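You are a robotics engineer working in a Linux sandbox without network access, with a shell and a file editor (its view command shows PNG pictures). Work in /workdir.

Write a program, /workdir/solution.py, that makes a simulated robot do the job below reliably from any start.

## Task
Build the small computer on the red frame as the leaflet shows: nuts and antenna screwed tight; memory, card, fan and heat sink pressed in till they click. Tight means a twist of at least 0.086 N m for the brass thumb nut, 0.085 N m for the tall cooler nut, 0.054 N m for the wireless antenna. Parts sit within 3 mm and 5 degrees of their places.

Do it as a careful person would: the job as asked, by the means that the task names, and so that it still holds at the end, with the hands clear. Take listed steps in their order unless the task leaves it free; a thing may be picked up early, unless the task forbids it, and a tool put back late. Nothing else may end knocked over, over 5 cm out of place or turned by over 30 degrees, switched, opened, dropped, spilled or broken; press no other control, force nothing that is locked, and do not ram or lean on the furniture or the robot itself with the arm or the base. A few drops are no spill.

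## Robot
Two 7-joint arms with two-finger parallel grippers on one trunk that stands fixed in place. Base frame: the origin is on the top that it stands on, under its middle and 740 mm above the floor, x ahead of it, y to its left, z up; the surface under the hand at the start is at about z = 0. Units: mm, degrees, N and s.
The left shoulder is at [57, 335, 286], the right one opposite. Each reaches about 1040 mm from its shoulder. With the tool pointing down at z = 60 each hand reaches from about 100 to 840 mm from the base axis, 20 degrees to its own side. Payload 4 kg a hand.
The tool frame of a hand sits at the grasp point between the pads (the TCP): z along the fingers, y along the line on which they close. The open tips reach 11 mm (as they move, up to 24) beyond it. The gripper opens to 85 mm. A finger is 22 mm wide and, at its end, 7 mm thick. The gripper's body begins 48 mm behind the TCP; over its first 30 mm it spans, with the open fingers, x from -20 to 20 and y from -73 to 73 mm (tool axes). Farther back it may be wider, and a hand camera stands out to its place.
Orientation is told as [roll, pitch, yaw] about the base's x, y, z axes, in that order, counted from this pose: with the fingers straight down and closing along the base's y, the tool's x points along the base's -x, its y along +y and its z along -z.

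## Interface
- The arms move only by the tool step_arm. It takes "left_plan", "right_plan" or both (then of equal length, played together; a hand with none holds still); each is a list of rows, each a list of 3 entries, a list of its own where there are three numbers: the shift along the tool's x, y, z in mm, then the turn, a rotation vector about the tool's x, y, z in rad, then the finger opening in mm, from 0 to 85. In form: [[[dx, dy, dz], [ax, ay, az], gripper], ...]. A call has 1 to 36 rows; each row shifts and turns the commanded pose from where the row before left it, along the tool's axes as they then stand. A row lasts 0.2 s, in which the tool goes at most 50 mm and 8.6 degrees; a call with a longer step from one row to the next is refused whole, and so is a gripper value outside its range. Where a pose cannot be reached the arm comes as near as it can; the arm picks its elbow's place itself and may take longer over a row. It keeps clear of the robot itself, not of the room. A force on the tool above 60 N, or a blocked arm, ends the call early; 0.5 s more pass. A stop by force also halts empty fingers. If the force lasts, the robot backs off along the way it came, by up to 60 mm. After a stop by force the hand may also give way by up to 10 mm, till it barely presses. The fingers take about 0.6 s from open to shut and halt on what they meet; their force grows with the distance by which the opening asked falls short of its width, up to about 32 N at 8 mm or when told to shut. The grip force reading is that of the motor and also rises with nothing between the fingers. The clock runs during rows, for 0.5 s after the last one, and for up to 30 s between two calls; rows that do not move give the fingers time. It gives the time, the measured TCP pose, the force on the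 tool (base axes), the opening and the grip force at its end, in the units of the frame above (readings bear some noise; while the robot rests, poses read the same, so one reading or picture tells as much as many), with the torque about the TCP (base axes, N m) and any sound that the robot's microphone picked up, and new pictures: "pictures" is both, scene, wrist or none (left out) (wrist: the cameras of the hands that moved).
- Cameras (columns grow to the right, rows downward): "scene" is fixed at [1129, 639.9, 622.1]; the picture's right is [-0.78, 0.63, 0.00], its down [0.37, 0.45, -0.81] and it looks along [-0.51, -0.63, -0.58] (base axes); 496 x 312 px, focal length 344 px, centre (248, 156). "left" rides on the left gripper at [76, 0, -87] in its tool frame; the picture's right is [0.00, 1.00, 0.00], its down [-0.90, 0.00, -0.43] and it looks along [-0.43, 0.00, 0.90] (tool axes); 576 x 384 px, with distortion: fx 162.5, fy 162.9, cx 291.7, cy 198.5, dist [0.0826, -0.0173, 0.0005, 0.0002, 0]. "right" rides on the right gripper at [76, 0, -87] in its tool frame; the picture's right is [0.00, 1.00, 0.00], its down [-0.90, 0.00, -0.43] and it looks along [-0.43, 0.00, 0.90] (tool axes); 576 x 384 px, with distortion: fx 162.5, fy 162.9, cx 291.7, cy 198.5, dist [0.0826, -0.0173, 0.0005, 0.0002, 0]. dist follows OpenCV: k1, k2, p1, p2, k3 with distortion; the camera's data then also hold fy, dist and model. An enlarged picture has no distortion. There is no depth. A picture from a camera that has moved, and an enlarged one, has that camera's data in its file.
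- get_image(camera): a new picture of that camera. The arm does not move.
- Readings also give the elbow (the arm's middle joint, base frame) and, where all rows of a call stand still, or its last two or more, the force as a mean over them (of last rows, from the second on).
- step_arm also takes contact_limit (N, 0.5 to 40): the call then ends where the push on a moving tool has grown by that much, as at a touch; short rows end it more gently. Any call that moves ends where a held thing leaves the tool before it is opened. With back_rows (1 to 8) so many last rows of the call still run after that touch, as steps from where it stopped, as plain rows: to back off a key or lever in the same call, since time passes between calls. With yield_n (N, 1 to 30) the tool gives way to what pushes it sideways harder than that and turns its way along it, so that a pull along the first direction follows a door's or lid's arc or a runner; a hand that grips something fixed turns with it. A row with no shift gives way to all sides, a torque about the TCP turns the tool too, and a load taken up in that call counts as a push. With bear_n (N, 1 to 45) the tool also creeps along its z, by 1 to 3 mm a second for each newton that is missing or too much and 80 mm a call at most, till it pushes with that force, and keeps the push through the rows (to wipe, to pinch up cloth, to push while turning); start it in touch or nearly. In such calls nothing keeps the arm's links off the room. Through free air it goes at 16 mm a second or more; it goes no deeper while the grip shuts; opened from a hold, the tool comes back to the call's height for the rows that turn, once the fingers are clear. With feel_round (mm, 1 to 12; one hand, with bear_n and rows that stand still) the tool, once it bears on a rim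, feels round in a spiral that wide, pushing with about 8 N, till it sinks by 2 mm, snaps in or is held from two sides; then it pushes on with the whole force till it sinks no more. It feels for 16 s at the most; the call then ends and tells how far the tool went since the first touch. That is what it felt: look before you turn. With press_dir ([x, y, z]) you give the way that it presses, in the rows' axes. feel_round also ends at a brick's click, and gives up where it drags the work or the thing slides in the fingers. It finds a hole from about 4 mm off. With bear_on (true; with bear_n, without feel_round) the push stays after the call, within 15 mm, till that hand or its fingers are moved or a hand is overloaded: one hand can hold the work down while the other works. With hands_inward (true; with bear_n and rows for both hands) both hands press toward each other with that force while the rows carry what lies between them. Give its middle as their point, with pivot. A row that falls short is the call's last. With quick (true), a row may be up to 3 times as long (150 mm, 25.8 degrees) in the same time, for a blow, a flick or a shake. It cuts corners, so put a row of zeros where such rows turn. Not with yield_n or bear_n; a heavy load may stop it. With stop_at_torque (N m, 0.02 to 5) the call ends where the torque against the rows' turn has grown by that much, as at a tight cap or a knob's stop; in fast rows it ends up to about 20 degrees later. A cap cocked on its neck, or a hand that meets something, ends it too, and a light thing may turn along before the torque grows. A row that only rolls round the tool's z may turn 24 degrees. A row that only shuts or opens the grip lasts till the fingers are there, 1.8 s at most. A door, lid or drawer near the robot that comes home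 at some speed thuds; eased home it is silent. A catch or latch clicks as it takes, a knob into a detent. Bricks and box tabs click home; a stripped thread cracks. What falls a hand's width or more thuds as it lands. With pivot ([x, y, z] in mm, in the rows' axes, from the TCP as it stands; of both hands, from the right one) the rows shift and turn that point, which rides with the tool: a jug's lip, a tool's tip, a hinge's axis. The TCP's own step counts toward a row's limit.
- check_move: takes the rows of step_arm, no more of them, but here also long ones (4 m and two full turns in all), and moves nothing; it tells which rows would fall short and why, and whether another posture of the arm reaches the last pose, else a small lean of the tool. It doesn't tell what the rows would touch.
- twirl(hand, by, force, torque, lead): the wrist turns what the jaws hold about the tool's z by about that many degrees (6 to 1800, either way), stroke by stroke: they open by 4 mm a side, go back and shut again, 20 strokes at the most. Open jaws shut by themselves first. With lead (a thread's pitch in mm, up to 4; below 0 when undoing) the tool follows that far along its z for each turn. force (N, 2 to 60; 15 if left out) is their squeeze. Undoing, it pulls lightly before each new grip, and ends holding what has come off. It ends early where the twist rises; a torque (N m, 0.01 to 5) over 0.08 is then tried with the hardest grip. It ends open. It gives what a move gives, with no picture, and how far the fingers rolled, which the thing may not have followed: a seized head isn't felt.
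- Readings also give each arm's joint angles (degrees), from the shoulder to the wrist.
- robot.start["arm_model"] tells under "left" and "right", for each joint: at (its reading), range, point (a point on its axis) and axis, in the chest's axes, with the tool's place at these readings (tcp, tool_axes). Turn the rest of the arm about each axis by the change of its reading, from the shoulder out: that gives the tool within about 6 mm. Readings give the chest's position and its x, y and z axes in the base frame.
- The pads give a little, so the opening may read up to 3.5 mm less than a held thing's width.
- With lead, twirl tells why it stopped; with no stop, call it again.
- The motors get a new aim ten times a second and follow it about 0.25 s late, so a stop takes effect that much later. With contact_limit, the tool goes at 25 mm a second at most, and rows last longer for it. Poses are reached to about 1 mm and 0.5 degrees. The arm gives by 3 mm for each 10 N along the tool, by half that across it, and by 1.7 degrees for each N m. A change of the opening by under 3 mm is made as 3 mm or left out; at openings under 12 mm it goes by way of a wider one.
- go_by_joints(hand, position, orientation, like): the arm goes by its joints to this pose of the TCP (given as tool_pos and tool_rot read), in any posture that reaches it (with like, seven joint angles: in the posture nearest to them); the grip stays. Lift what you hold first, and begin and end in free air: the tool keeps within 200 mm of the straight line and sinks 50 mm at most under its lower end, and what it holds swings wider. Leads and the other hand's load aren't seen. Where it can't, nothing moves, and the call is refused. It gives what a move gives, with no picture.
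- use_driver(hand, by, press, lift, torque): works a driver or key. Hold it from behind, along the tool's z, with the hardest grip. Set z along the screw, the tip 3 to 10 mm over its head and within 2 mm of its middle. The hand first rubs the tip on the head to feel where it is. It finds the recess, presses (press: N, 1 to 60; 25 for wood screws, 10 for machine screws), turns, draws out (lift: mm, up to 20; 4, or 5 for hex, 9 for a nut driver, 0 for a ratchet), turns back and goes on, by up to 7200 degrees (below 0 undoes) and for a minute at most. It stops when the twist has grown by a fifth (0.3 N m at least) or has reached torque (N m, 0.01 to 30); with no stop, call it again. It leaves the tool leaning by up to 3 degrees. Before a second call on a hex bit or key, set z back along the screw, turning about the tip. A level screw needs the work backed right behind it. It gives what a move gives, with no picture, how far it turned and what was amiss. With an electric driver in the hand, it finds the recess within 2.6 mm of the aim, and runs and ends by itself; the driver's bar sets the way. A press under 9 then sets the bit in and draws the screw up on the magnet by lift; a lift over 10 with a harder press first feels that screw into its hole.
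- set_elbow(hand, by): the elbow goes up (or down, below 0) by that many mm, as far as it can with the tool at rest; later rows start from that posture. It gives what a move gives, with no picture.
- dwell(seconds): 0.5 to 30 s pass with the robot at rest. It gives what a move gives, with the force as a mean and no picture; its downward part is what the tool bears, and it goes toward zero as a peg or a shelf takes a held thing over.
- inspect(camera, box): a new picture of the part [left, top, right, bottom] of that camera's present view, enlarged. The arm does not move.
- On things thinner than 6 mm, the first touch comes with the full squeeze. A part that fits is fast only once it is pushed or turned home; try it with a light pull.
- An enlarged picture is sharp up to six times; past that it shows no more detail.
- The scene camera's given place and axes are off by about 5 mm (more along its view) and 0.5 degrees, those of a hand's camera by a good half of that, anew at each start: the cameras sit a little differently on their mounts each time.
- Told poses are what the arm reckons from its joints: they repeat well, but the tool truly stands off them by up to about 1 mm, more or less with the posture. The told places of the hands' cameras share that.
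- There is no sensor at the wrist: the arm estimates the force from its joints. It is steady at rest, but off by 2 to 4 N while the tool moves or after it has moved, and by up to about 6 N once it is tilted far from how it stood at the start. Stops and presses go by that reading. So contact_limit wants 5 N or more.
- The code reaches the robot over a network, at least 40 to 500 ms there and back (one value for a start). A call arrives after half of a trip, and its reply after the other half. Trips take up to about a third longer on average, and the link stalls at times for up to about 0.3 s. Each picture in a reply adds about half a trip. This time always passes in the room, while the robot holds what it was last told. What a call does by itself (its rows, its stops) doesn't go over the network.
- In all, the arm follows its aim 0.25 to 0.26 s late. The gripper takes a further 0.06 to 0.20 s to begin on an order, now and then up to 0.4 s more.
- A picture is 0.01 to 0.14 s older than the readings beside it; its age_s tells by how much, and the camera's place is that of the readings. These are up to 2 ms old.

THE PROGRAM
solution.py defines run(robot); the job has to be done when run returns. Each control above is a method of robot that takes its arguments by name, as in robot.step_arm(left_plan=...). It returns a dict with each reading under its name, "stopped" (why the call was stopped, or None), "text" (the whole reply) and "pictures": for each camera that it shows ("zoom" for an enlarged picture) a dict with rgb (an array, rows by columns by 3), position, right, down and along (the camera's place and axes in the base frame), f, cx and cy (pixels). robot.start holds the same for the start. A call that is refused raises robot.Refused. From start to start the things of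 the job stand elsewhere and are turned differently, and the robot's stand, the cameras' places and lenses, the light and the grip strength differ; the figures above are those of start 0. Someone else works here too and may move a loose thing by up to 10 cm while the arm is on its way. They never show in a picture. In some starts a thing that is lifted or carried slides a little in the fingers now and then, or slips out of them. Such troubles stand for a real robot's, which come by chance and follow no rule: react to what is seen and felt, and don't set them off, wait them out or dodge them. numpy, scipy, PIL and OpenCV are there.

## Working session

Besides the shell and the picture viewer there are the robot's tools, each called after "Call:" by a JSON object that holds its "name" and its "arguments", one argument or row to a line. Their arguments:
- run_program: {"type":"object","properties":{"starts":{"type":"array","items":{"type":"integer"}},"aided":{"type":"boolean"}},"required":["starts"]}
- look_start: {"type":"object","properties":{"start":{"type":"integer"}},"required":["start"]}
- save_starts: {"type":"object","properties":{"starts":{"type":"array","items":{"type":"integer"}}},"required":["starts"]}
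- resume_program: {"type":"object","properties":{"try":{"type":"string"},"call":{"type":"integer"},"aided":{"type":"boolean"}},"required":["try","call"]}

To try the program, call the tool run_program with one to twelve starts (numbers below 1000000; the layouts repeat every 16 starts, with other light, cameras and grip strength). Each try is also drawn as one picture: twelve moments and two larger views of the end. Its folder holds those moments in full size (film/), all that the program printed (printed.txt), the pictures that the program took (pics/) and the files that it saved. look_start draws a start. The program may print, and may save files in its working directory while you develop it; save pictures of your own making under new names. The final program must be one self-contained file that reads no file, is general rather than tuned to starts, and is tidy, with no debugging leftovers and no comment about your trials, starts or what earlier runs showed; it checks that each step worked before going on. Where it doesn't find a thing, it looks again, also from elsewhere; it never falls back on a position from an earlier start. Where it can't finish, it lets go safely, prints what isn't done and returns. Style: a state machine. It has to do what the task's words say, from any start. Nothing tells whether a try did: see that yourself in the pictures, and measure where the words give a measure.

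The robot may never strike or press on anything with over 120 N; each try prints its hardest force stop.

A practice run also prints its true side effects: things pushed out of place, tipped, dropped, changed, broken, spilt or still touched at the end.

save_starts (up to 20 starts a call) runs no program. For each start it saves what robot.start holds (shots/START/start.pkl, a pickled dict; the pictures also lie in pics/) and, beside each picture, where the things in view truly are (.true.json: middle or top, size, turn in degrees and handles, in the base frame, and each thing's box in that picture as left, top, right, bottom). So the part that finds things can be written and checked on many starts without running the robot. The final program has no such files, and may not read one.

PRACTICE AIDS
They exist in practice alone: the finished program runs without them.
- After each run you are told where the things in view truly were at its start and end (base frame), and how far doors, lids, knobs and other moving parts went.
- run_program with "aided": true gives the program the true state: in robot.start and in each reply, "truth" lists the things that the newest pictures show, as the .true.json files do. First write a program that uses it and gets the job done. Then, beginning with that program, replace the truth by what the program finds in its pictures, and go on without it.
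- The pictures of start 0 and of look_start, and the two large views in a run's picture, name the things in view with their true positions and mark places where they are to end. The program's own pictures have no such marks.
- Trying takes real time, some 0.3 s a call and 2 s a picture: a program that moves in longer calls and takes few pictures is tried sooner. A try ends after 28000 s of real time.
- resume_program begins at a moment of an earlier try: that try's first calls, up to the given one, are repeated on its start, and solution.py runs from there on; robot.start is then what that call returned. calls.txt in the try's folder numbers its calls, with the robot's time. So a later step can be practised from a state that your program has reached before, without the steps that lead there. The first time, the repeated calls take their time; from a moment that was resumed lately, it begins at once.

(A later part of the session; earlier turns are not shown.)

```bash
cd /workdir && cat src/f_kinds.py src/g_plan.py
```

```text
# --------------------------------------------------------------------------
# The parts, the ways to hold them, and the leaflet's steps.
# --------------------------------------------------------------------------

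UPRIGHT = np.eye(4)
ON_SIDES = (turn(X, 90), turn(X, -90), turn(Y, 90), turn(Y, -90))
UPSIDE_DOWN = turn(X, 180)


@dataclass
class Grips:
    """Poses of the tool in a part's frame, with the widths that they span and how poor a hold each gives."""
    poses: np.ndarray
    widths: np.ndarray
    costs: np.ndarray

    def __getitem__(self, chosen):
        chosen = np.atleast_1d(chosen)
        return Grips(self.poses[chosen], self.widths[chosen], self.costs[chosen])

    def __len__(self):
        return len(self.poses)


def slack(width, extra=8.0):
    """The opening with which the fingers pass by a part of this width."""
    return float(np.clip(width + extra, 14, 85))


@dataclass
class Pinch:
    """Two opposite faces of a box on a part, and places between them for the finger tips."""
    axis: int
    box: tuple
    tips: tuple
    step: float = 5.0

    def grips(self, shape):
        low, high = np.transpose(self.box)
        closing, width = np.eye(3)[self.axis], high[self.axis] - low[self.axis]
        first = np.eye(3)[(self.axis + 1) % 3]
        tips = list(self.tips)
        tips.insert(self.axis, [(low + high)[self.axis] / 2])
        poses = np.array([axes_pose(tip, closing, carry(turn(closing, angle), first)) @ shift(0, 0, -tip_reach(width))
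                          for tip in itertools.product(*tips) for angle in np.arange(0, 360, self.step)])

        size = np.delete(high - low, self.axis)
        counts = np.insert(np.clip(size // 1.5, 8, 40).astype(int), self.axis, 1)
        face = list(itertools.product(*(np.linspace(a, b, 2 * count + 1)[1::2] for a, b, count in zip(low, high, counts))))
        x, z = (np.float32(inverse(poses)[:, axis]) @ np.float32(np.c_[face, np.ones(len(face))]).T for axis in (0, 2))
        covered = (np.abs(x) < 11) & (np.abs(z - np.float32(tip_reach(width) - 19)) < 18.2)
        share = np.minimum(covered.mean(1) * size.prod() / min(0.8 * size.prod(), 15 * min(size.min(), 18)), 1)
        poses, share = poses[share > 0.45], share[share > 0.45]

        hand = np.vstack([points for points, _ in hand_skin(width + 1, width + 1)])
        free = ~within(poses, hand, shape.solids) & ~within(inverse(poses), shape.points[::3], hand_solids(slack(width))[6:], 3)
        poses, share = poses[free], share[free]
        costs = 5 * (1 - share) ** 2 + np.abs(carry(inverse(poses), shape.middle)[:, 0]) / 25
        return np.concatenate([poses, poses @ turn(Z, 180)]), np.full(2 * len(poses), width), np.tile(costs, 2)


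@dataclass(eq=False)
class Kind:
    name: str
    shape: Shape
    turns: int                          # in so many places round its z it looks the same; 0: in all
    pinches: tuple
    rests: tuple = (UPRIGHT,)           # the stances in which it stays where it is put down
    levels: tuple = (MAT_TOP / 2,)      # about how high its foot may be at the start
    holder: Shape = None                # what it stands in or on at the start
    topples: bool = False               # whether it is likely to be found lying

    @cached_property
    def grips(self):
        return Grips(*(np.concatenate(column) for column in zip(*(pinch.grips(self.shape) for pinch in self.pinches))))

    @property
    def stances(self):
        """All the ways in which it can lie."""
        sides = {0: ON_SIDES[:1], 1: ON_SIDES, 2: ON_SIDES[::2], 4: ON_SIDES[:1]}[self.turns]
        return (UPRIGHT, UPSIDE_DOWN) + sides

    def twins(self, pose, count=24):
        """The poses that can't be told from this one."""
        if self.turns:
            return np.array([pose @ turn(Z, 360 * k / self.turns) for k in range(self.turns)])
        return np.array([pose @ turn(Z, heading(pose[2]) + 360 * k / count) for k in range(count)])

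    def offset(self, pose, place):
        """How far a pose is from a place: sideways, upward, and in degrees."""
        step = carry(inverse(place), carry(pose, self.shape.middle * (1, 1, 0))) - self.shape.middle * (1, 1, 0)
        angle = min(apart(twin, place)[1] for twin in self.twins(pose)) if self.turns else angle_between(pose[:3, 2], place[:3, 2])
        return np.linalg.norm(step[:2]), step[2], angle


def barrel(radius, zs, tips):
    """The pinch across a round part."""
    return Pinch(1, ((-1, 1), (-radius, radius), zs), (np.arange(-4.5, 5, 1.5), tips))


LYING = (UPRIGHT, turn(Y, 90))
MOTHERBOARD = Kind('motherboard', BOARD, 1, (
    Pinch(1, (span(-2.5, 74), span(-74, 22), (1.6, 31.4)), ((0,), (11,))),), levels=(26,), holder=holder_shape(160, 130, 20, -20))
THUMB_NUT = Kind('brass thumb nut', thumb_nut_shape(), 0, (barrel(7.4, (4, 16), (3.5, 5, 6.5, 8, 9.5)),), LYING, (0, MAT_TOP), topples=True)
HEAT_SINK = Kind('heat sink', heat_sink_shape(), 2, tuple(
    Pinch(axis, ((-11, 11), (-11, 11), (0, 17)), ((-6, -3, 0, 3, 6), (3, 5, 7, 9, 11))) for axis in (0, 1)))
PROCESSOR = Kind('processor', processor_shape(), 1, tuple(
    Pinch(axis, ((-half, half), (-half, half), zs), ((0,), tips))
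    for axis in (0, 1) for half, zs, tips in ((17.5, (1.4, 6), (1.5, 2.5)), (20, (0, 1.4), (-3, 4)))),
    levels=(MAT_TOP / 2, 16), holder=holder_shape(30, 30, 10, -10))
COOLER = Kind('cooler', cooler_shape(), 2, (
    Pinch(1, ((-27, 27), (-27, 27), (0, 26)), ((-12, 0, 12), (6, 10, 14, 18))),
    Pinch(2, ((-27, 27), (-27, 27), (0, 26)), ((0,), (-10, 10)), 15)))
TALL_NUT = Kind('tall cooler nut', tall_nut_shape(), 0, (barrel(7, (20.3, 36), (12, 17, 22, 24.5, 27)),), LYING)
FAN = Kind('fan', fan_shape(), 4, (
    Pinch(1, ((-25, 25), (-25, 25), (0, 15)), ((-8, 0, 8), (2, 4, 6, 7.5, 9, 11, 13))),
    Pinch(2, ((-25, 25), (-25, 25), (0, 15)), ((-8, 8), (-14, 14)), 15)))
MEMORY = Kind('memory module', memory_shape(), 1, (
    Pinch(1, ((-66.5, 66.5), (-3.3, 3.3), (6, 37.2)), ((-15, 0, 15), (20, 23, 26))),
    Pinch(2, ((-64, 64), (-3, 3), (0, 37.2)), ((-45, -30, 0, 30, 45), (-2.5, 0, 2.5)))),
    ON_SIDES[:2], holder=holder_shape(143, 13, 12))
ANTENNA = Kind('antenna', antenna_shape(), 0, (barrel(6, (0, 31), (8, 12, 16, 20)),), LYING)
CARD = Kind('graphics card', card_shape(), 1, (
    Pinch(0, ((-8, 8), (-66, 66), (8, 60.7)), ((-12, 0, 12), (38, 44))),
    Pinch(2, ((-8, -2), (-41, 41), (0, 64)), ((-6, -3, 0, 4), (-32, 0, 32)))), ON_SIDES[2:], holder=holder_shape(30.5, 114, 7.3), topples=True)
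DRIVE = Kind('drive', drive_shape(), 2, (
    Pinch(0, ((-3.3, 3.3), (-34.7, 34.7), (0, 99.8)), ((0,), (74, 80))),
    Pinch(1, ((-3.3, 3.3), (-34.7, 34.7), (0, 99.8)), ((-2.8, 0, 2.8), (30, 50, 74, 80)))),
    ON_SIDES[2:3], holder=holder_shape(15, 77, 14))
SUPPLY = Kind('power supply', supply_shape(), 2, (
    Pinch(1, ((-49.6, 49.6), (-27, 27), (0, 39.6)), ((-20, 0, 20), (12, 18, 26))),
    Pinch(2, ((-49.6, 49.6), (-27, 27), (0, 39.6)), ((-20, 0, 20), (-8, 8)), 15)))

# The big ones come first: what has been found is left out of the search for the rest.
KINDS = (MOTHERBOARD, SUPPLY, CARD, DRIVE, MEMORY, COOLER, FAN, PROCESSOR, HEAT_SINK, THUMB_NUT, TALL_NUT, ANTENNA)


@dataclass
class Thread:
    pitch: float
    torque: float       # asked of the wrist, somewhat over what counts as tight
    width: float        # where the fingers turn it
    tips: float         # how far over its seat the finger tips stay
    top: float          # where the stretch that they touch ends


@dataclass
class Step:
    kind: Kind
    host: Kind          # the part that takes it; None for the frame
    seat: tuple         # its place on the host
    mouth: float        # how far over its seat it first meets the host
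    rest: float = 0.0   # how far over its seat it stays before it is pressed or screwed home
    press_at: tuple = None
    thread: Thread = None


STEPS = (
    Step(MOTHERBOARD, None, (0, 0, BOARD_SEAT), 11.5),
    *(Step(THUMB_NUT, None, (x, y, BOARD_SEAT + 1.6), 9.5, 4.3, thread=Thread(0.7, 0.12, 14.8, 7.5, 16)) for x, y in POSTS[:2]),
    Step(HEAT_SINK, MOTHERBOARD, (36.2, -40, 1.9), 4.5, 1.0, press_at=(0, 0, 17)),
    Step(PROCESSOR, MOTHERBOARD, (-25, -5, 4.6), 3.0),
    Step(COOLER, MOTHERBOARD, (-25, -5, 10.5), 17.0),
    *(Step(TALL_NUT, MOTHERBOARD, (x, -5, 12.8), 13.5, 4.9, thread=Thread(0.7, 0.12, 14, 25.5, 36)) for x in (15, -65)),
    Step(FAN, COOLER, (0, 0, 22.0), 4.5, 1.0, press_at=(0, 0, 15)),
    *(Step(MEMORY, MOTHERBOARD, (-12.9, y, 2.0), 7.0, 2.5, press_at=(0, 0, 37.2)) for y in (45.9, 69.9)),
    Step(ANTENNA, MOTHERBOARD, (-30.3, -74.6, 31.6), 8.0, 3.7, thread=Thread(1.3, 0.082, 12, 14, 31)),
    Step(CARD, MOTHERBOARD, (67, -10, 2.0), 7.5, 1.2, press_at=(-5, 0, 64)),
    *(Step(DRIVE, None, (x, 147.6, PLATE_TOP), 22.0) for x in (81.8, 41.9)),
    Step(SUPPLY, None, (-40.1, 147.7, PLATE_TOP), 8.0),
)


# --------------------------------------------------------------------------
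# What stands where on the bench, and how a part gets to its seat.
# --------------------------------------------------------------------------

@dataclass(eq=False)
class Thing:
    shape: Shape
    pose: np.ndarray
    kind: Kind = None
    holder: object = None
    examined: bool = False

    @property
    def middle(self):
        return carry(self.pose, self.shape.middle)

    @property
    def corners(self):
        return carry(self.pose, box_corners(self.shape.bounds))


@dataclass
class Bench:
    frame: Thing = None
    mat: Thing = None
    clearings: tuple = ()
    fixtures: list = field(default_factory=list)
    loose: list = field(default_factory=list)
    mounted: list = field(default_factory=list)

    def things(self, *without):
        return [thing for thing in [self.frame, *self.fixtures, *self.loose, *self.mounted] if thing and thing not in without]

    def hiding(self, *without):
        """The things as the cameras' code takes them."""
        return [(thing.shape, thing.pose) for thing in self.things(*without)]

    def host(self, step):
        return next(thing for thing in [self.frame, *self.mounted] if thing.kind is step.host)

    def seat(self, step):
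        host = self.host(step).pose
        return shift(carry(host, step.seat)) @ turn(Z, heading(host[:3, 0]))

    def move_frame(self, change):
        for thing in [self.frame, *self.mounted]:
            thing.pose = change @ thing.pose

    def missing(self, kind):
        return sum(step.kind is kind for step in STEPS) - sum(thing.kind is kind for thing in self.things())

    @property
    def complete(self):
        return not any(self.missing(kind) for kind in KINDS)

    def relief(self, *without):
        return Relief(self.things(*without) + [self.mat] * bool(self.mat))


class Relief:
    """How high things stand over each square millimetre of the table."""

    CORNER, SIZE = np.array([100, -650]), (1300, 900)

    def __init__(self, things):
        self.maps = {0: np.zeros(self.SIZE, np.uint16)}     # in tenths of a millimetre
        boxes = [carry(thing.pose, box_corners(box)) for thing in things for box in thing.shape.solids]
        for corners in sorted(boxes, key=lambda corners: corners[:, 2].max()):
            outline = cv2.convexHull(((corners[:, :2] - self.CORNER) * 16).round().astype(np.int32))
            cv2.fillConvexPoly(self.maps[0], outline, float(10 * corners[:, 2].max()), shift=4)

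    def heights(self, points, radius=0):
        """The greatest height within the radius of each point."""
        radius = round(radius)
        if radius not in self.maps:
            shape = cv2.MORPH_ELLIPSE if radius < 10 else cv2.MORPH_RECT
            self.maps[radius] = cv2.dilate(self.maps[0], cv2.getStructuringElement(shape, (2 * radius + 1,) * 2))
        columns, rows = ((points[..., k] - self.CORNER[k] + 0.5).astype(int).clip(0, self.SIZE[1 - k] - 1) for k in range(2))
        return self.maps[radius][rows, columns] / 10

    def headroom(self, poses, groups, margin=0.0):
        """For each pose, how far its groups of points stay over all that is within the margin of them."""
        room = np.full(len(poses), np.inf)
        for points, radius in groups:
            placed = carry(poses, points)
            over = placed[..., 2] - self.heights(placed, radius + margin)
            room = np.minimum(room, over.min(1) - (radius - 1.2) / 2)
        return room

    def cramp(self, tools, widths):
        """How little room the hand has at these poses, to shut on these widths; infinite where it has none."""
        costs = np.full(len(tools), np.inf)
        for width in np.unique(widths):
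            hand, free = hand_skin(slack(width), width), np.flatnonzero(widths == width)
            for group in ((hand[0][0][::23], 1.2), *hand[::-1]):
                free = free[self.headroom(tools[free], [group]) > 0.2]
            costs[free] = np.clip(1 - self.headroom(tools[free], hand, 2) / 1.5, 0, 1.3)
        return costs

    def passes(self, arm, poses):
        """Whether the upper arm and the forearm stay clear."""
        elbow, wrist = arm.limbs(poses)
        points = np.array([a + share * (b - a) for a, b in ((arm.shoulder, elbow), (elbow, wrist)) for share in (0.35, 0.55, 0.75, 1)])
        return (points[..., 2] - self.heights(points, 40)).min(0) > 50


@dataclass
class Leg:
    """Where a held part goes next: to its seat, to a rest on the bench, or into the other hand."""
    end: str
    pose: np.ndarray
    grip: Grips = None


def tilts(poses, grips, most_lean=65.0, most_slant=38.0):
    """For each pose of a part and each grip, the cost of the tool's lean and of the slant of its fingers' line."""
    leans = np.degrees(np.arccos(np.clip(-poses[:, 2, :3] @ grips.poses[:, :3, 2].T, -1, 1)))
    slants = np.degrees(np.arcsin(np.abs(poses[:, 2, :3] @ grips.poses[:, :3, 1].T).clip(0, 1)))
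    return np.where((leans <= most_lean) & (slants <= most_slant), (leans / 25) ** 2 + (slants / 15) ** 2, np.inf)


def strain(relief, arm, poses, grips, lift, costs, enough=np.inf):
    """Adds to such a table what the arm's reach and the room for the hand cost, from the cheapest entries on, till enough remain."""
    rows, columns = np.nonzero(np.isfinite(costs))
    tools, table = poses[rows] @ grips.poses[columns], np.full(costs.shape, np.inf)
    costs = costs[rows, columns] + (np.where(relief.passes(arm, tools), arm.effort(tools, lift), np.inf) if arm else 0)
    order = np.argsort(costs)[:np.isfinite(costs).sum()]
    for chosen in np.array_split(order, len(order) // 150 + 1):
        table[rows[chosen], columns[chosen]] = costs[chosen] + relief.cramp(tools[chosen], grips.widths[columns[chosen]])
        if np.isfinite(table).sum() >= enough:
            break
    return table


class Planner:
    """Weighs the ways of getting one part to its seat: in one go, by way of the bench, or from hand to hand."""

    DETOUR, MOST_LEGS = 4.0, 3
    MEETING = np.array([520.0, 0.0, 220.0])

    def __init__(self, bench, crew, part, step):
        self.bench, self.crew, self.part, self.step = bench, crew, part, step
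        self.kind, self.grips = part.kind, part.kind.grips
        self.relief = bench.relief(part)
        self.memo = {}

    def bearable(self, cost, legs):
        """Whether a way of so many legs is good enough not to look for longer ones."""
        return cost < (np.inf if legs == self.MOST_LEGS else 2 + (self.DETOUR + 2) * legs)

    def pick(self):
        """The arm that is to pick the part up, the twin of the part's pose that its grip refers to, and that grip."""
        for legs in range(1, self.MOST_LEGS + 1):
            cost, arm, twin, grip = self.pickup(self.part.pose, legs)
            if self.bearable(cost, legs):
                return arm, twin, grip
        raise Trouble('there is no way to take it to its place')

    def next_leg(self, arm, grip):
        for legs in range(1, self.MOST_LEGS + 1):
            costs = {'seat': self.at_seat(arm, grip).min(), 'rest': self.by_rest(grip, legs).min(), 'pass': self.by_pass(arm, grip, legs)[0].min()}
            if self.bearable(min(costs.values()), legs):
                end = min(costs, key=costs.get)
                if end == 'seat':
                    return Leg(end, self.seats[self.at_seat(arm, grip).argmin()])
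                if end == 'rest':
                    return self.resting(arm, grip, self.kind.rests[self.by_rest(grip, legs).argmin()], legs - 1)
                costs, poses, takers = self.by_pass(arm, grip, legs)
                return Leg(end, poses[0, costs.argmin()], takers[costs.argmin()])
        raise Trouble('it cannot be put anywhere as it is held')

    def pickup(self, pose, legs):
        """The best way of picking the part up from this pose: its cost, the arm, the pose's twin and the grip."""
        twins, ways = self.kind.twins(pose), []
        for arm in self.crew.arms:
            costs = tilts(twins, self.grips) + self.holding(arm, legs) + 0.7 * (arm is not self.crew.nearest(pose[:3, 3]))
            table = strain(self.relief, arm, twins, self.grips, 16, costs, 200)
            twin, grip = np.unravel_index(table.argmin(), table.shape)
            ways.append((table.min(), arm, twins[twin], self.grips[grip]))
        return min(ways, key=lambda way: way[0])

    def holding(self, arm, legs):
        """The cost of getting to the seat in at most so many legs from each of the part's grips."""
        if (arm, legs) not in self.memo:
            if legs == 1:
                costs = self.at_seat(arm, self.grips).min(0) + self.grips.costs
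            else:
                costs = np.minimum(self.holding(arm, legs - 1), self.by_rest(self.grips, legs).min(0) + self.grips.costs)
                if self.passable:
                    twins = self.kind.twins(self.part.pose)
                    givers = self.shortlist(strain(self.relief, arm, twins, self.grips, 16, tilts(twins, self.grips) + self.grips.costs).min(0))
                    passed = self.by_pass(arm, self.grips[givers], legs)[0].min(1, initial=np.inf)
                    costs[givers] = np.minimum(costs[givers], passed + self.grips.costs[givers])
            self.memo[arm, legs] = costs
        return self.memo[arm, legs]

    # -- straight to the seat

    @cached_property
    def seats(self):
        return self.kind.twins(raised(self.bench.seat(self.step), self.step.rest * bool(self.step.thread)))

    def at_seat(self, arm, grips):
        costs = tilts(self.seats, grips, 51 if self.step.thread else 36)
        if self.step.press_at:
            costs += np.linalg.norm((carry(grips.poses, (0, 0, 20)) - self.step.press_at)[:, :2], axis=1) / 12
        return strain(self.relief, arm, self.seats, grips, self.step.mouth + 6, costs)

    # -- by way of the bench

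    def grounded(self, grips):
        """The cost of each grip on the part when it rests on open ground, for each way in which it can."""
        if grips is not self.grips or 'grounded' not in self.memo:
            twins = [self.kind.twins(self.kind.shape.rested(stance, 0), 2) for stance in self.kind.rests]
            costs = np.array([strain(Relief([]), None, poses, grips, 0, tilts(poses, grips, most_slant=8)).min(0) for poses in twins])
            if grips is not self.grips:
                return costs
            self.memo['grounded'] = costs
        return self.memo['grounded']

    def by_rest(self, grips, legs):
        if legs == 1:
            return np.full((1, len(grips)), np.inf)
        again = np.min([(self.grounded(self.grips) + self.holding(arm, legs - 1)).min(1) for arm in self.crew.arms], 0)
        return self.grounded(grips) + again[:, None] + self.DETOUR

    def spots(self):
        """A few open places where the part could be put down, each with its cost."""
        points, room = self.bench.clearings
        reach = self.kind.shape.radius + 6
        crowding = sum(np.clip(self.relief.heights(points[:, None] + circle(radius, 0, 24), 8) - 0.4 * radius, 0, 25).mean(1)
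                       for radius in (25, 45, 70, 100, 140))
        costs = crowding / 5 + np.linalg.norm(points - self.part.middle, axis=1) / 400 + 0.5 * (points[:, 2] < MAT_TOP)
        costs[(room < reach) | (self.relief.heights(points, reach) > MAT_TOP + 1)] = np.inf
        for _ in range(10):
            if np.isfinite(costs).any():
                yield points[costs.argmin()], costs.min()
                costs[np.linalg.norm(points - points[costs.argmin()], axis=1) < 90] = np.inf

    def resting(self, arm, grip, stance, legs=0):
        """The leg that puts the part down in this stance, where it can be taken on in so many more."""
        shape, best = self.kind.shape, (np.inf, None)
        turned = np.concatenate([self.kind.twins(turn(Z, yaw) @ stance, 2) for yaw in range(0, 360, 15)])
        for spot, cost in self.spots():
            poses = np.array([shape.rested(shift(spot - carry(pose, shape.middle)) @ pose, spot[2]) for pose in turned])
            costs = cost + strain(self.relief, arm, poses, grip, 30, tilts(poses, grip, most_slant=8))[:, 0]
            for number in np.argsort(costs)[:12:4 if stance is not UPRIGHT else 12]:
                if costs[number] < best[0]:
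                    total = costs[number] + (self.pickup(poses[number], legs)[0] if legs else 0)
                    best = min(best, (total, poses[number]), key=lambda way: way[0])
        if best[1] is None:
            raise Trouble('there is no room to put it down')
        return Leg('rest', best[1])

    # -- from hand to hand

    @property
    def passable(self):
        return self.kind.turns and self.kind.shape.radius > 22

    def shortlist(self, costs, count=30):
        """The cheapest grips that are unlike each other."""
        poses, kept = self.grips.poses, []
        free = np.isfinite(costs)
        for best in np.argsort(costs):
            if free[best] and len(kept) < count:
                kept.append(best)
                free &= (np.linalg.norm(poses[:, :3, 3] - poses[best, :3, 3], axis=1) > 9) | ((poses * poses[best])[:, :3, :3].sum((1, 2)) < 2.96)
        return np.array(kept, int)

    def by_pass(self, giver, given, legs):
        """For each given grip and each of a few for the other hand: the cost, and the pose in which the part is passed; also those few."""
        if legs == 1 or not self.passable:
            return np.full((len(given), 1), np.inf), None, None
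        taker = self.crew.other(giver)
        takers = self.shortlist(self.holding(taker, legs - 1))
        if not len(takers):
            return np.full((len(given), 1), np.inf), None, None
        taken = self.grips[takers]
        first, second = np.broadcast_arrays(given.poses[:, None], taken.poses[None])
        across = unit(second[..., :3, 2] - first[..., :3, 2] + 1e-6) * giver.side
        ahead = first[..., :3, 2] + second[..., :3, 2] + 1e-3 * first[..., :3, 0]
        ahead = unit(ahead - dot(ahead, across)[..., None] * across)
        upright = np.tile(np.eye(4), (*ahead.shape[:2], 1, 1))
        upright[..., :3, :3] = np.stack([np.cross(across, -ahead), across, -ahead], -2)
        upright[..., :3, 3] = -(upright[..., :3, :3] @ (first + second)[..., :3, 3:])[..., 0] / 2
        poses = np.array([shift(self.MEETING) @ turn(Y, -pitch) @ upright for pitch in (0, 20, 40, 60, 80)])
        costs = giver.effort(poses @ first) + taker.effort(poses @ second) + taker.effort(poses @ second @ shift(0, 0, -90))
        costs[:, angle_between(first[..., :3, 2], second[..., :3, 2]) < 75] = np.inf
        poses, costs = np.take_along_axis(poses, costs.argmin(0)[None, ..., None, None], 0)[0], costs.min(0)
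        for width in np.unique(taken.widths):
            points = np.vstack([skin(boxes, 11) for boxes in finger_solids(slack(width, 12), width)] + [skin(PALM, 16), skin(CUFF, 32)])
            for row, (pose, held) in enumerate(zip(given.poses, given.widths)):
                chosen = np.flatnonzero(np.isfinite(costs[row]) & (taken.widths == width))
                near = [within(inverse(pose) @ taken.poses[chosen], points, hand_solids(slack(held)), margin) for margin in (6, 14)]
                costs[row, chosen] += np.where(near[0], np.inf, 1.5 * near[1])
        return costs + self.holding(taker, legs - 1)[takers] + self.DETOUR, poses, taken
```

```bash
cd /workdir && cat src/h_find.py src/i_scout.py
```

```text
# --------------------------------------------------------------------------
# Finding the frame, the mat and the leaflet, and where the hands' cameras truly sit.
# --------------------------------------------------------------------------

def likeliest(likeness, poses, sigma, blur):
    """The best pose that can be reached from the best of these, and its score."""
    poses = np.array(poses)
    poses = distinct(poses, likeness(poses, blur, stride=2), likeness.shape, 2 * blur, 2, 2)
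    poses, scores = climb(likeness, poses, np.array(sigma, float), np.geomspace(blur, 1.5, 7))
    return poses[0], scores[0]


def scattered(pose, shape, xs, ys, yaws, zs=(0,)):
    """The pose, shifted by all of these and turned about the shape's middle."""
    steps = np.array(list(itertools.product(xs, ys, zs, (0,), (0,), yaws)), float)
    return list(jolted(np.tile(pose, (len(steps), 1, 1)), steps, shape.middle))


def spot_frame(views):
    """The frame's rough pose from wide pictures, or None."""
    poses, near = [], range(-45, 46, 15)
    for view in views:
        _, _, stats, middles = cv2.connectedComponentsWithStats((tint_map(view.hsv, 'red') > 128).astype(np.uint8))
        for point, pixels in zip(view.on_level(middles[1:], PLATE_TOP), stats[1:, cv2.CC_STAT_AREA]):
            if 12000 < pixels / view.scale(point) ** 2 < 90000:
                poses += scattered(shift((point - FRAME.middle) * (1, 1, 0)), FRAME, near, near, range(0, 360, 10))
    if not poses:
        return None
    pose, score = likeliest(Likeness(FRAME, views), poses, (10, 10, 0, 0, 0, 4), 10)
    return pose if score > 0.3 else None


def calibrate(frame, views, pad_view):
    """Fits a camera's mounting to the frame, seen from several sides, and to the finger pads.

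    Returns the mounting's error, the frame's pose and the share of supported edges.
    """
    near = range(-20, 21, 10)
    frame = likeliest(Likeness(FRAME, views[:1]), scattered(frame, FRAME, near, near, (-4, 0, 4, 176, 180, 184), near), (5, 5, 5, 0, 0, 2), 6)[0]
    frame = fit(FRAME, frame, views[:1], (9, 9, 9, 0.5, 0.5, 3), reaches=(6, 5, 4, 3, 2, 1.5))[0]
    closer = frame[2, 3] / -views[0].told[2, 2]
    frame = shift(closer * views[0].told[:3, 2]) @ frame
    frame = shift(*frame[:2, 3], 0) @ turn(Z, heading(frame[:3, 0]))
    error, support = shift(0, 0, closer), 0.0
    for pad_views, height, reaches in (((), 0.1, (7, 6, 5, 4, 3, 2, 1.5, 1)), ((pad_view,), 1.0, (1.5, 1.2, 1, 0.7, 0.5, 0.4))):
        sightings = [Sighting(FRAME, view, lambda x, view=view: (nudged(frame, x[6:]), view.told @ nudged(error, x)))
                     for view in views]
        sightings += [Sighting(pads_shape(view.opening), view, lambda x, view=view: (view.tool, view.told @ nudged(error, x)),
                               fingers=False) for view in pad_views]
        x, support = adjust(sightings, (3, 3, 3, 0.4, 0.4, 0.4, 5, 5, height, 0.1, 0.1, 1), reaches)
        error, frame = nudged(error, x), nudged(frame, x[6:])
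    return error, frame, support


def ground_maps(pose, views, pitch):
    """A grid on the table round the pose, with maps of how well the views show mat at its points, and wood."""
    grid = carry(pose, np.stack(np.broadcast_arrays(*np.ogrid[-320:321:pitch, -640:641:pitch], MAT_TOP / 2), -1))
    shown, seen = np.zeros((2, *grid.shape[:2])), 0.1
    for view in views:
        pixels = view.project(grid)
        weight = view.holds(pixels) * (view.eye[2] / np.linalg.norm(grid - view.eye, axis=-1)) ** 6
        shown += [weight * sample(tint_map(view.hsv, name), pixels) / 255 for name in ('mat', 'wood')]
        seen += weight
    return grid, shown / seen


def find_mat(frame, views):
    """The pose of the mat that the frame stands on, and the share of it that shows."""
    found, cells = [], tuple(np.ptp(MAT.bounds, axis=0)[1::-1].astype(int) // 8)
    for yaw in range(-12, 13, 2):
        pose = shift(carry(frame, FRAME.middle * (1, 1, 0))) @ turn(Z, heading(frame[:3, 0]) + yaw)
        grid, (mat, wood) = ground_maps(pose, views, 8)
        shares = cv2.blur(mat - wood, cells, borderType=cv2.BORDER_CONSTANT)
        pose[:2, 3] = grid.reshape(-1, 3)[shares.argmax(), :2]
        found.append((shares.max(), pose))
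    share, pose = max(found, key=lambda item: item[0])
    return fit(MAT, pose, views, (6, 6, 0.1, 0.02, 0.02, 1), reaches=(12, 9, 6, 4, 3, 2))[0], share


def find_clearings(mat, views):
    """Points on the bare mat and on the table on the robot's side of it, and how far the ground is bare round each."""
    grid, maps = ground_maps(mat, views, 4)
    x, y, _ = np.moveaxis(carry(inverse(mat), grid), -1, 0)
    on_mat, before = ((np.abs(y) < MAT.bounds[1, 1]) & side for side in (np.abs(x) < MAT.bounds[1, 0], x < MAT.bounds[0, 0]))
    room = sum(4 * cv2.distanceTransform(np.uint8(where & (shows > 0.3)), cv2.DIST_L2, 5) for where, shows in zip((on_mat, before), maps))
    grid[..., 2] = MAT_TOP * on_mat
    chosen = ((room > 12) & (x > MAT.bounds[0, 0] - 90))[::3, ::3]
    return grid[::3, ::3][chosen], room[::3, ::3][chosen]


def find_leaflet(mat, views):
    """The pose of the leaflet, which stands between the mat and the robot, and its score."""
    poses = scattered(shift(mat[:3, 3]), LEAFLET_MARGIN, range(-400, -159, 12), range(-360, 361, 24), range(-20, 21, 5))
    return likeliest(Likeness(LEAFLET_MARGIN, views, ground='wood'), poses, (8, 20, 0, 0, 0, 3), 8)


# --------------------------------------------------------------------------
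# Moving over the bench, and keeping what is known of it true.
# --------------------------------------------------------------------------

class Crew:
    """Both arms. One works at a time, while the other waits at its side."""

    CLEARANCE = 18.0    # over what is known to stand there
    BLIND = 140.0       # height of the TCP while something may stand where it isn't known

    def __init__(self, robot, bench):
        self.bench = bench
        self.arms = Arm(robot, 'left'), Arm(robot, 'right')

    def other(self, arm):
        return self.arms[1 - self.arms.index(arm)]

    def nearest(self, point):
        return min(self.arms, key=lambda arm: np.linalg.norm(point - arm.shoulder))

    @staticmethod
    def outline(arm, opening):
        """Points on the hand and on what it holds."""
        groups = hand_skin(float(round(max(opening, arm.opening))), float(round(min(opening, arm.opening))))
        if arm.load:
            groups += ((carry(arm.load.pose, skin([arm.load.part.shape.bounds], 12)), 6.0),)
        return groups

    def clear_over(self, arm, pose):
        """The pose, raised as far as the open hand needs."""
        room = self.bench.relief().headroom(pose[None], self.outline(arm, 85), 6)[0]
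        height = max(pose[2, 3] + max(self.CLEARANCE - room, 0), 0 if self.bench.complete else self.BLIND)
        return arm.within_reach(at_height(pose, height))

    def cross(self, arm, goal, opening=None):
        """Rises as far as is needed, crosses, and comes straight down on the goal."""
        opening = arm.asked if opening is None else opening
        relief, groups = self.bench.relief(*(hand.load.part for hand in self.arms if hand.load)), self.outline(arm, arm.opening if arm.load else opening)
        for height in np.arange(90 if self.bench.complete else self.BLIND, 480, 20):
            start, end = (arm.within_reach(at_height(pose, height)) if pose[2, 3] < height else pose for pose in (arm.aim, goal))
            path = arm.sweep(start, end)
            if relief.headroom(np.array([start, *path]), groups, 22).min() > self.CLEARANCE:
                break
        arm.go(start, opening, *path, goal, rest=1)

    def park(self, arm):
        if apart(arm.pose, arm.rest_pose)[0] > 30:
            self.cross(arm, arm.rest_pose)

    def travel(self, arm, goal, opening=None):
        self.park(self.other(arm))
        self.cross(arm, goal, opening)


class Scout:
    """Finds things with the hands' cameras."""

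    FAINT, SURE = 0.3, 0.6      # likeness, from afar
    BORNE_OUT = 0.22            # worth, from close by

    def __init__(self, robot, crew, bench):
        self.robot, self.crew, self.bench = robot, crew, bench
        self.calibrated, self.rounds = [], 0

    # -- the bench as a whole

    def find_frame(self):
        pictures = self.robot.start['pictures']
        frame = spot_frame([View(pictures['scene'])] + [View(pictures[arm.name]) for arm in self.crew.arms])
        for arm, y in itertools.product(self.crew.arms, (250, 0)):
            if frame is None:
                self.crew.travel(arm, arm.within_reach(arm.posed((600, y * arm.side, 330), -Z, 0)), 85)
                frame = spot_frame([arm.look([30, 0, 546, 344])])
        if frame is None:
            raise Trouble('the red frame is nowhere to be seen')
        self.bench.frame = Thing(FRAME, frame)

    def calibrate(self, arm):
        frame, views = self.bench.frame, []
        way = (frame.middle - arm.shoulder) * (1, 1, 0)
        middle = (frame.middle - unit(way) * max(np.linalg.norm(way) - 640, 0)) * (1, 1, 0)
        for roll, height, aside, back in ((90, 210, 30, 0), (0, 170, 0, 40), (-80, 140, -10, 10), (140, 150, -50, 50)):
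            position = middle + aside * arm.side * np.cross(Z, unit(way)) - back * unit(way) + height * Z
            self.crew.travel(arm, arm.within_reach(arm.posed(position, -Z, roll * arm.side), 715), 85)
            views.append(arm.look_at(frame.corners))
        error, pose, support = calibrate(frame.pose, views, arm.look_at(carry(arm.pose, pads_shape(arm.opening).points), 5))
        if support < 0.6:
            raise Trouble(f'the {arm.name} camera does not show the frame as expected')
        # Both arms are made to agree on where the frame is, and that it stands on the table.
        if not self.calibrated:
            frame.pose = shift(*pose[:2, 3], 0) @ turn(Z, heading(pose[:3, 0]))
        arm.anchor = arm.bias = frame.middle - carry(pose, FRAME.middle)
        arm.mount_error, arm.tones = error, tone_curves(views)
        self.calibrated.append(arm)

    def overview(self, arm):
        """Pictures of the arm's side of the bench, from other places each time."""
        views = []
        for station in range(5):
            zigzag, onward = 45 * (-1) ** (station + self.rounds), 30 + 100 * station + 37 * (self.rounds % 3)
            camera = shift(self.bench.frame.middle * (1, 1, 0) + (zigzag - 50, arm.side * onward, 220))
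            self.crew.travel(arm, arm.within_reach(camera @ turn(Z, 90 * arm.side) @ DOWNWARD @ shift(-55, 0, 0), 715), 85)
            views += [arm.look(box) for box in ((90, 60, 330, 220), (254, 60, 494, 220))] + [arm.look((70, 0, 514, 296))]
        return views

    def find_fixtures(self, views):
        mat, share = find_mat(self.bench.frame.pose, views)
        if share < 0.1:
            raise Trouble('the mat cannot be made out')
        leaflet, score = find_leaflet(mat, views)
        self.bench.mat, self.bench.clearings = Thing(MAT, mat), find_clearings(mat, views)
        if score > self.FAINT:
            self.bench.fixtures.append(Thing(LEAFLET, leaflet))

    def survey(self):
        views = []
        for arm in self.crew.arms:
            if arm not in self.calibrated:
                self.calibrate(arm)
            views += self.overview(arm)
        if not self.bench.mat:
            self.find_fixtures(views[2::3])
        del views[2::3]
        self.search(views)

    def search(self, views):
        """Searches the views for all the parts that are missing."""
        bench, margin = self.bench, 110 + 60 * min(self.rounds, 3)
        region = np.transpose([bench.mat.corners.min(0) - (margin, margin - 80, 0), bench.mat.corners.max(0) + margin - 80])[:2]
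        doubtful = []
        for kind in KINDS:
            wanted = bench.missing(kind)
            found = self.candidates(kind, views, region, anyhow=self.rounds > 0) if wanted else []
            sure = max([self.SURE] + [score + 0.06 for _, score in found[wanted:]])
            for pose, score in found:
                (self.add if score > sure else doubtful.append)(Thing(kind.shape, pose, kind))
            if kind is PROCESSOR and not self.rounds:
                self.find_empty_holder(CARD, views, region)
        for thing in doubtful:
            if bench.missing(thing.kind) and not self.taken(thing) and self.match(thing, self.examine(thing)) and not self.taken(thing):
                self.add(thing)
        self.rounds += 1

    def taken(self, thing):
        """Whether something else is known to be where this thing seems to be."""
        return any(within(inverse(other.pose)[None], thing.middle[None], other.shape.solids, 2)[0] for other in self.bench.things(thing))

    def add(self, thing):
        self.bench.loose.append(thing)
        if thing.kind.holder and thing.pose[2, 2] > 0.96:
            thing.pose = thing.shape.levelled(thing.pose)
            thing.holder = Thing(thing.kind.holder, thing.pose)
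            self.bench.fixtures.append(thing.holder)

    def find_empty_holder(self, kind, views, region):
        poses, scores = sweep_views(Likeness(kind.holder, views, self.bench.hiding()), (UPRIGHT,), region, (MAT_TOP,), 2)
        if len(poses) and scores[0] > self.SURE:
            self.bench.fixtures.append(Thing(kind.holder, kind.holder.rested(kind.holder.levelled(poses[0]), MAT_TOP)))

    def candidates(self, kind, views, region, anyhow, without=()):
        """The likeliest places of a kind, with their scores: as it stands at the start, or anyhow and on anything."""
        others = self.bench.hiding(*without)
        searches = [(Likeness(kind.shape, views, others), kind.levels + (MAT_TOP / 2,) * (anyhow and min(kind.levels) > MAT_TOP))]
        if anyhow:
            searches += [(Likeness(kind.shape, views, others, over=level + 10, ground='any'), (level,)) for level in (PLATE_TOP, BOARD_SEAT + 2)]
        stances = kind.stances if anyhow else (UPRIGHT, *(stance for stance in kind.rests if kind.topples and stance is not UPRIGHT))
        results = [sweep_views(likeness, stances, region if k == 0 else self.footprint(region), levels, kind.turns or 360)
                   for k, (likeness, levels) in enumerate(searches)]
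        poses, scores = (np.concatenate(column) for column in zip(*results))
        found = []
        for best in np.argsort(-scores)[:(scores > self.FAINT).sum()]:
            middle = carry(poses[best], kind.shape.middle)
            if all(np.linalg.norm(middle - carry(pose, kind.shape.middle)) > max(kind.shape.radius / 2, 14) for pose, _ in found):
                found.append((poses[best], scores[best]))
        return found[:4]

    def footprint(self, region):
        """The part of the region that the frame covers."""
        corners = self.bench.frame.corners[:, :2]
        return np.clip(np.transpose([corners.min(0), corners.max(0)]), region[:, :1], region[:, 1:])

    # -- single things

    def examine(self, thing, reach=25.0):
        """Two pictures of a thing and of what is within reach of it, from sides that show it well."""
        arm, rolls = self.crew.nearest(thing.middle), np.arange(-120, 121, 40)
        height = thing.corners[:, 2].max() + 35 + 0.6 * (thing.shape.radius + reach)
        poses = [arm.within_reach(arm.posed((*thing.middle[:2], height), -Z, roll) @ shift(-10, 0, 0)) for roll in rolls]
        points = thing.middle + 0.8 * (thing.corners - thing.middle)
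        hidden = np.array([np.any([piercing(pose, shape.solids, points, carry(tool, arm.MOUNT[:3, 3]))
                                   for shape, pose in self.bench.hiding(thing, thing.holder)], 0).mean() for tool in poses])
        views = []
        for _ in range(2):
            best = np.argmin(hidden + np.abs(rolls - arm.roll) / 1000)
            hidden[np.abs(rolls - rolls[best]) < 70] += 1
            self.crew.travel(arm, self.crew.clear_over(arm, poses[best]), 85)
            views.append(arm.look_at(thing.corners, reach))
        return views

    def tracer(self, thing, views):
        foot = thing.shape.heights(thing.pose)[0]
        return Tracer(thing.shape, views, thing.middle, self.bench.hiding(thing, thing.holder), 30, foot + 4, 'ground' if foot < 10 else 'any')

    def match(self, thing, views):
        """Brings a thing's pose up to date, if the views show it close to where it was; tells whether they do."""
        shape, kind, starts = thing.shape, thing.kind, []
        ways = np.array([turn(Z, yaw) @ over for over in (UPRIGHT, UPSIDE_DOWN) for yaw in range(0, 360 // (kind.turns or 360), 90)])
        if shape.radius < 25:
            starts = [shift(thing.middle) @ turn(Z, yaw) @ stance @ shift(-shape.middle) for yaw in range(0, 360, 20) for stance in kind.stances]
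        tracer = self.tracer(thing, views)
        pose, worth = settle(tracer, thing.pose, ways, starts)
        self.worth = worth, tracer.evidence(pose[None])[0], tracer(pose[None], 0.7)[0]
        if worth < self.BORNE_OUT:
            return False
        others, spin, corners = self.bench.hiding(thing), np.degrees(1 / shape.radius), box_corners(shape.bounds)
        pose = fit(shape, pose, views, (1, 1, 1, spin, spin, spin), others, (0.8, 0.6, 0.5))[0]
        if np.abs(carry(pose, corners) - carry(shape.levelled(pose), corners)).max() < 1.3 - shape.radius ** -1 * 8:
            pose = fit(shape, shape.levelled(pose), views, (1, 1, 1, 0.01, 0.01, spin), others, (0.8, 0.6, 0.5))[0]
        if thing.holder and not thing.examined and pose[2, 2] > 0.99:
            thing.holder.pose = pose
        thing.pose, thing.examined = pose, True
        return True

    def check_neighbours(self, part):
        """Looks closely at the tall things beside a part, which the hand has to pass."""
        for thing in self.bench.loose:
            distance = np.linalg.norm((carry(thing.pose, thing.shape.points) - part.middle)[:, :2], axis=1).min()
            if not thing.examined and distance < 75 and thing.corners[:, 2].max() > part.middle[2] + 35:
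                self.match(thing, self.examine(thing))

    def locate(self, thing):
        """Looks at a loose thing closely, and round about if it is gone; tells whether it was found."""
        if self.match(thing, self.examine(thing)):
            return True
        region = thing.middle[:2, None] + (-125, 125)
        for pose, _ in self.candidates(thing.kind, self.examine(thing, 125), region, True, (thing, thing.holder))[:2]:
            thing.pose = pose
            if self.match(thing, self.examine(thing)):
                return True
        return False

    def confirm(self, thing, view, sigma=(1, 1, 0.1, 0.03, 0.03, 1)):
        """Corrects a thing's pose a little, for the hand that took the picture; tells whether it is still there."""
        pose = fit(thing.shape, thing.pose, [view], sigma, self.bench.hiding(thing))[0]
        if self.likeness(thing, [view])(pose[None], 0.7)[0] < self.FAINT or apart(pose, thing.pose)[0] > 4:
            return False
        thing.pose = pose
        return True

    # -- what is in a hand, and where it goes

    def follow(self, load, view):
        """Notes how the held part has slid in the fingers; returns by how many millimetres and degrees."""
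        shape, before = load.part.shape, load.pose if load.shown is None else load.shown
        likeness = Likeness(shape, [view], ground='any')
        pads, spin = shift(0, 0, tip_reach(load.grip.widths[0]) - 8), np.degrees(1.5 / shape.radius)
        slides = np.array(list(itertools.product(np.arange(-6, 6.1, 1.5), np.arange(-6, 12.1, 1.5), spin * np.arange(-6, 7))))
        trials = view.tool @ pads @ np.array([shift(x, 0, z) @ turn(Y, angle) for x, z, angle in slides]) @ inverse(pads) @ before
        starts = view.tool @ before, trials[np.argmax(likeness(trials, 1.0) - 0.002 * np.abs(slides / (1, 1, spin)).sum(1))]
        poses = np.array([fit(shape, pose, [view], (0.7, 0.5, 0.7, 0.3, spin, 0.3), reaches=(1.4, 1.0, 0.7, 0.5, 0.4), axes=view.tool)[0]
                          for pose in starts])
        shown = inverse(view.tool) @ poses[np.argmax(likeness(poses, 0.5) - (0, 0.04))]
        distance, angle = apart(before @ shift(shape.middle), shown @ shift(shape.middle))
        slid = distance > (1.8 if load.shown is None else 0.9) or angle > 0.6 + spin / 2
        if slid:
            load.pose = shown @ inverse(before) @ load.pose
        if slid or load.shown is None:
            load.shown = shown
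        load.part.pose = view.tool @ load.pose
        return distance * slid, angle * slid

    def align(self, views, point, host=None):
        """Brings the pose of the frame, with all that is on it, up to date near a point; tells whether the views bear it out."""
        bench = self.bench
        bases = [bench.frame, *bench.mounted[:1]]

        def change(x):
            return nudged(shift(point), x) @ shift(-point)

        sightings = [Sighting(thing.shape, view, lambda x, thing=thing, view=view: (change(x) @ thing.pose, view.pose), bench.hiding(thing))
                     for thing in bases for view in views]
        x, support = adjust(sightings, (1.5, 1.5, 0.5, 0.002, 0.002, 0.2), (3, 2, 1.4, 1, 0.7, 0.5))
        if support < 0.45:
            return False
        bench.move_frame(change(x))
        if host and host not in bases:
            host.pose = fit(host.shape, host.pose, views, (0.5, 0.5, 0.02, 0.002, 0.002, 0.7), bench.hiding(host), (1, 0.7, 0.5))[0]
        return True

    def check_frame(self, arm):
        """Looks at the whole frame, and searches for it if it has been moved."""
        frame, near = self.bench.frame, range(-110, 111, 10)
        self.crew.travel(arm, arm.within_reach(arm.posed(frame.middle + (-30, 0, 210), -Z, 90 * arm.side), 715))
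        views = [arm.look_at(frame.corners, 70)]
        if not self.align(views, frame.middle):
            poses = scattered(frame.pose, FRAME, near, near, range(-20, 21, 5))
            self.bench.move_frame(likeliest(Likeness(FRAME, views), poses, (6, 6, 0, 0, 0, 2), 7)[0] @ inverse(frame.pose))
            if not self.align(views, frame.middle):
                raise Trouble('the frame cannot be made out')
```

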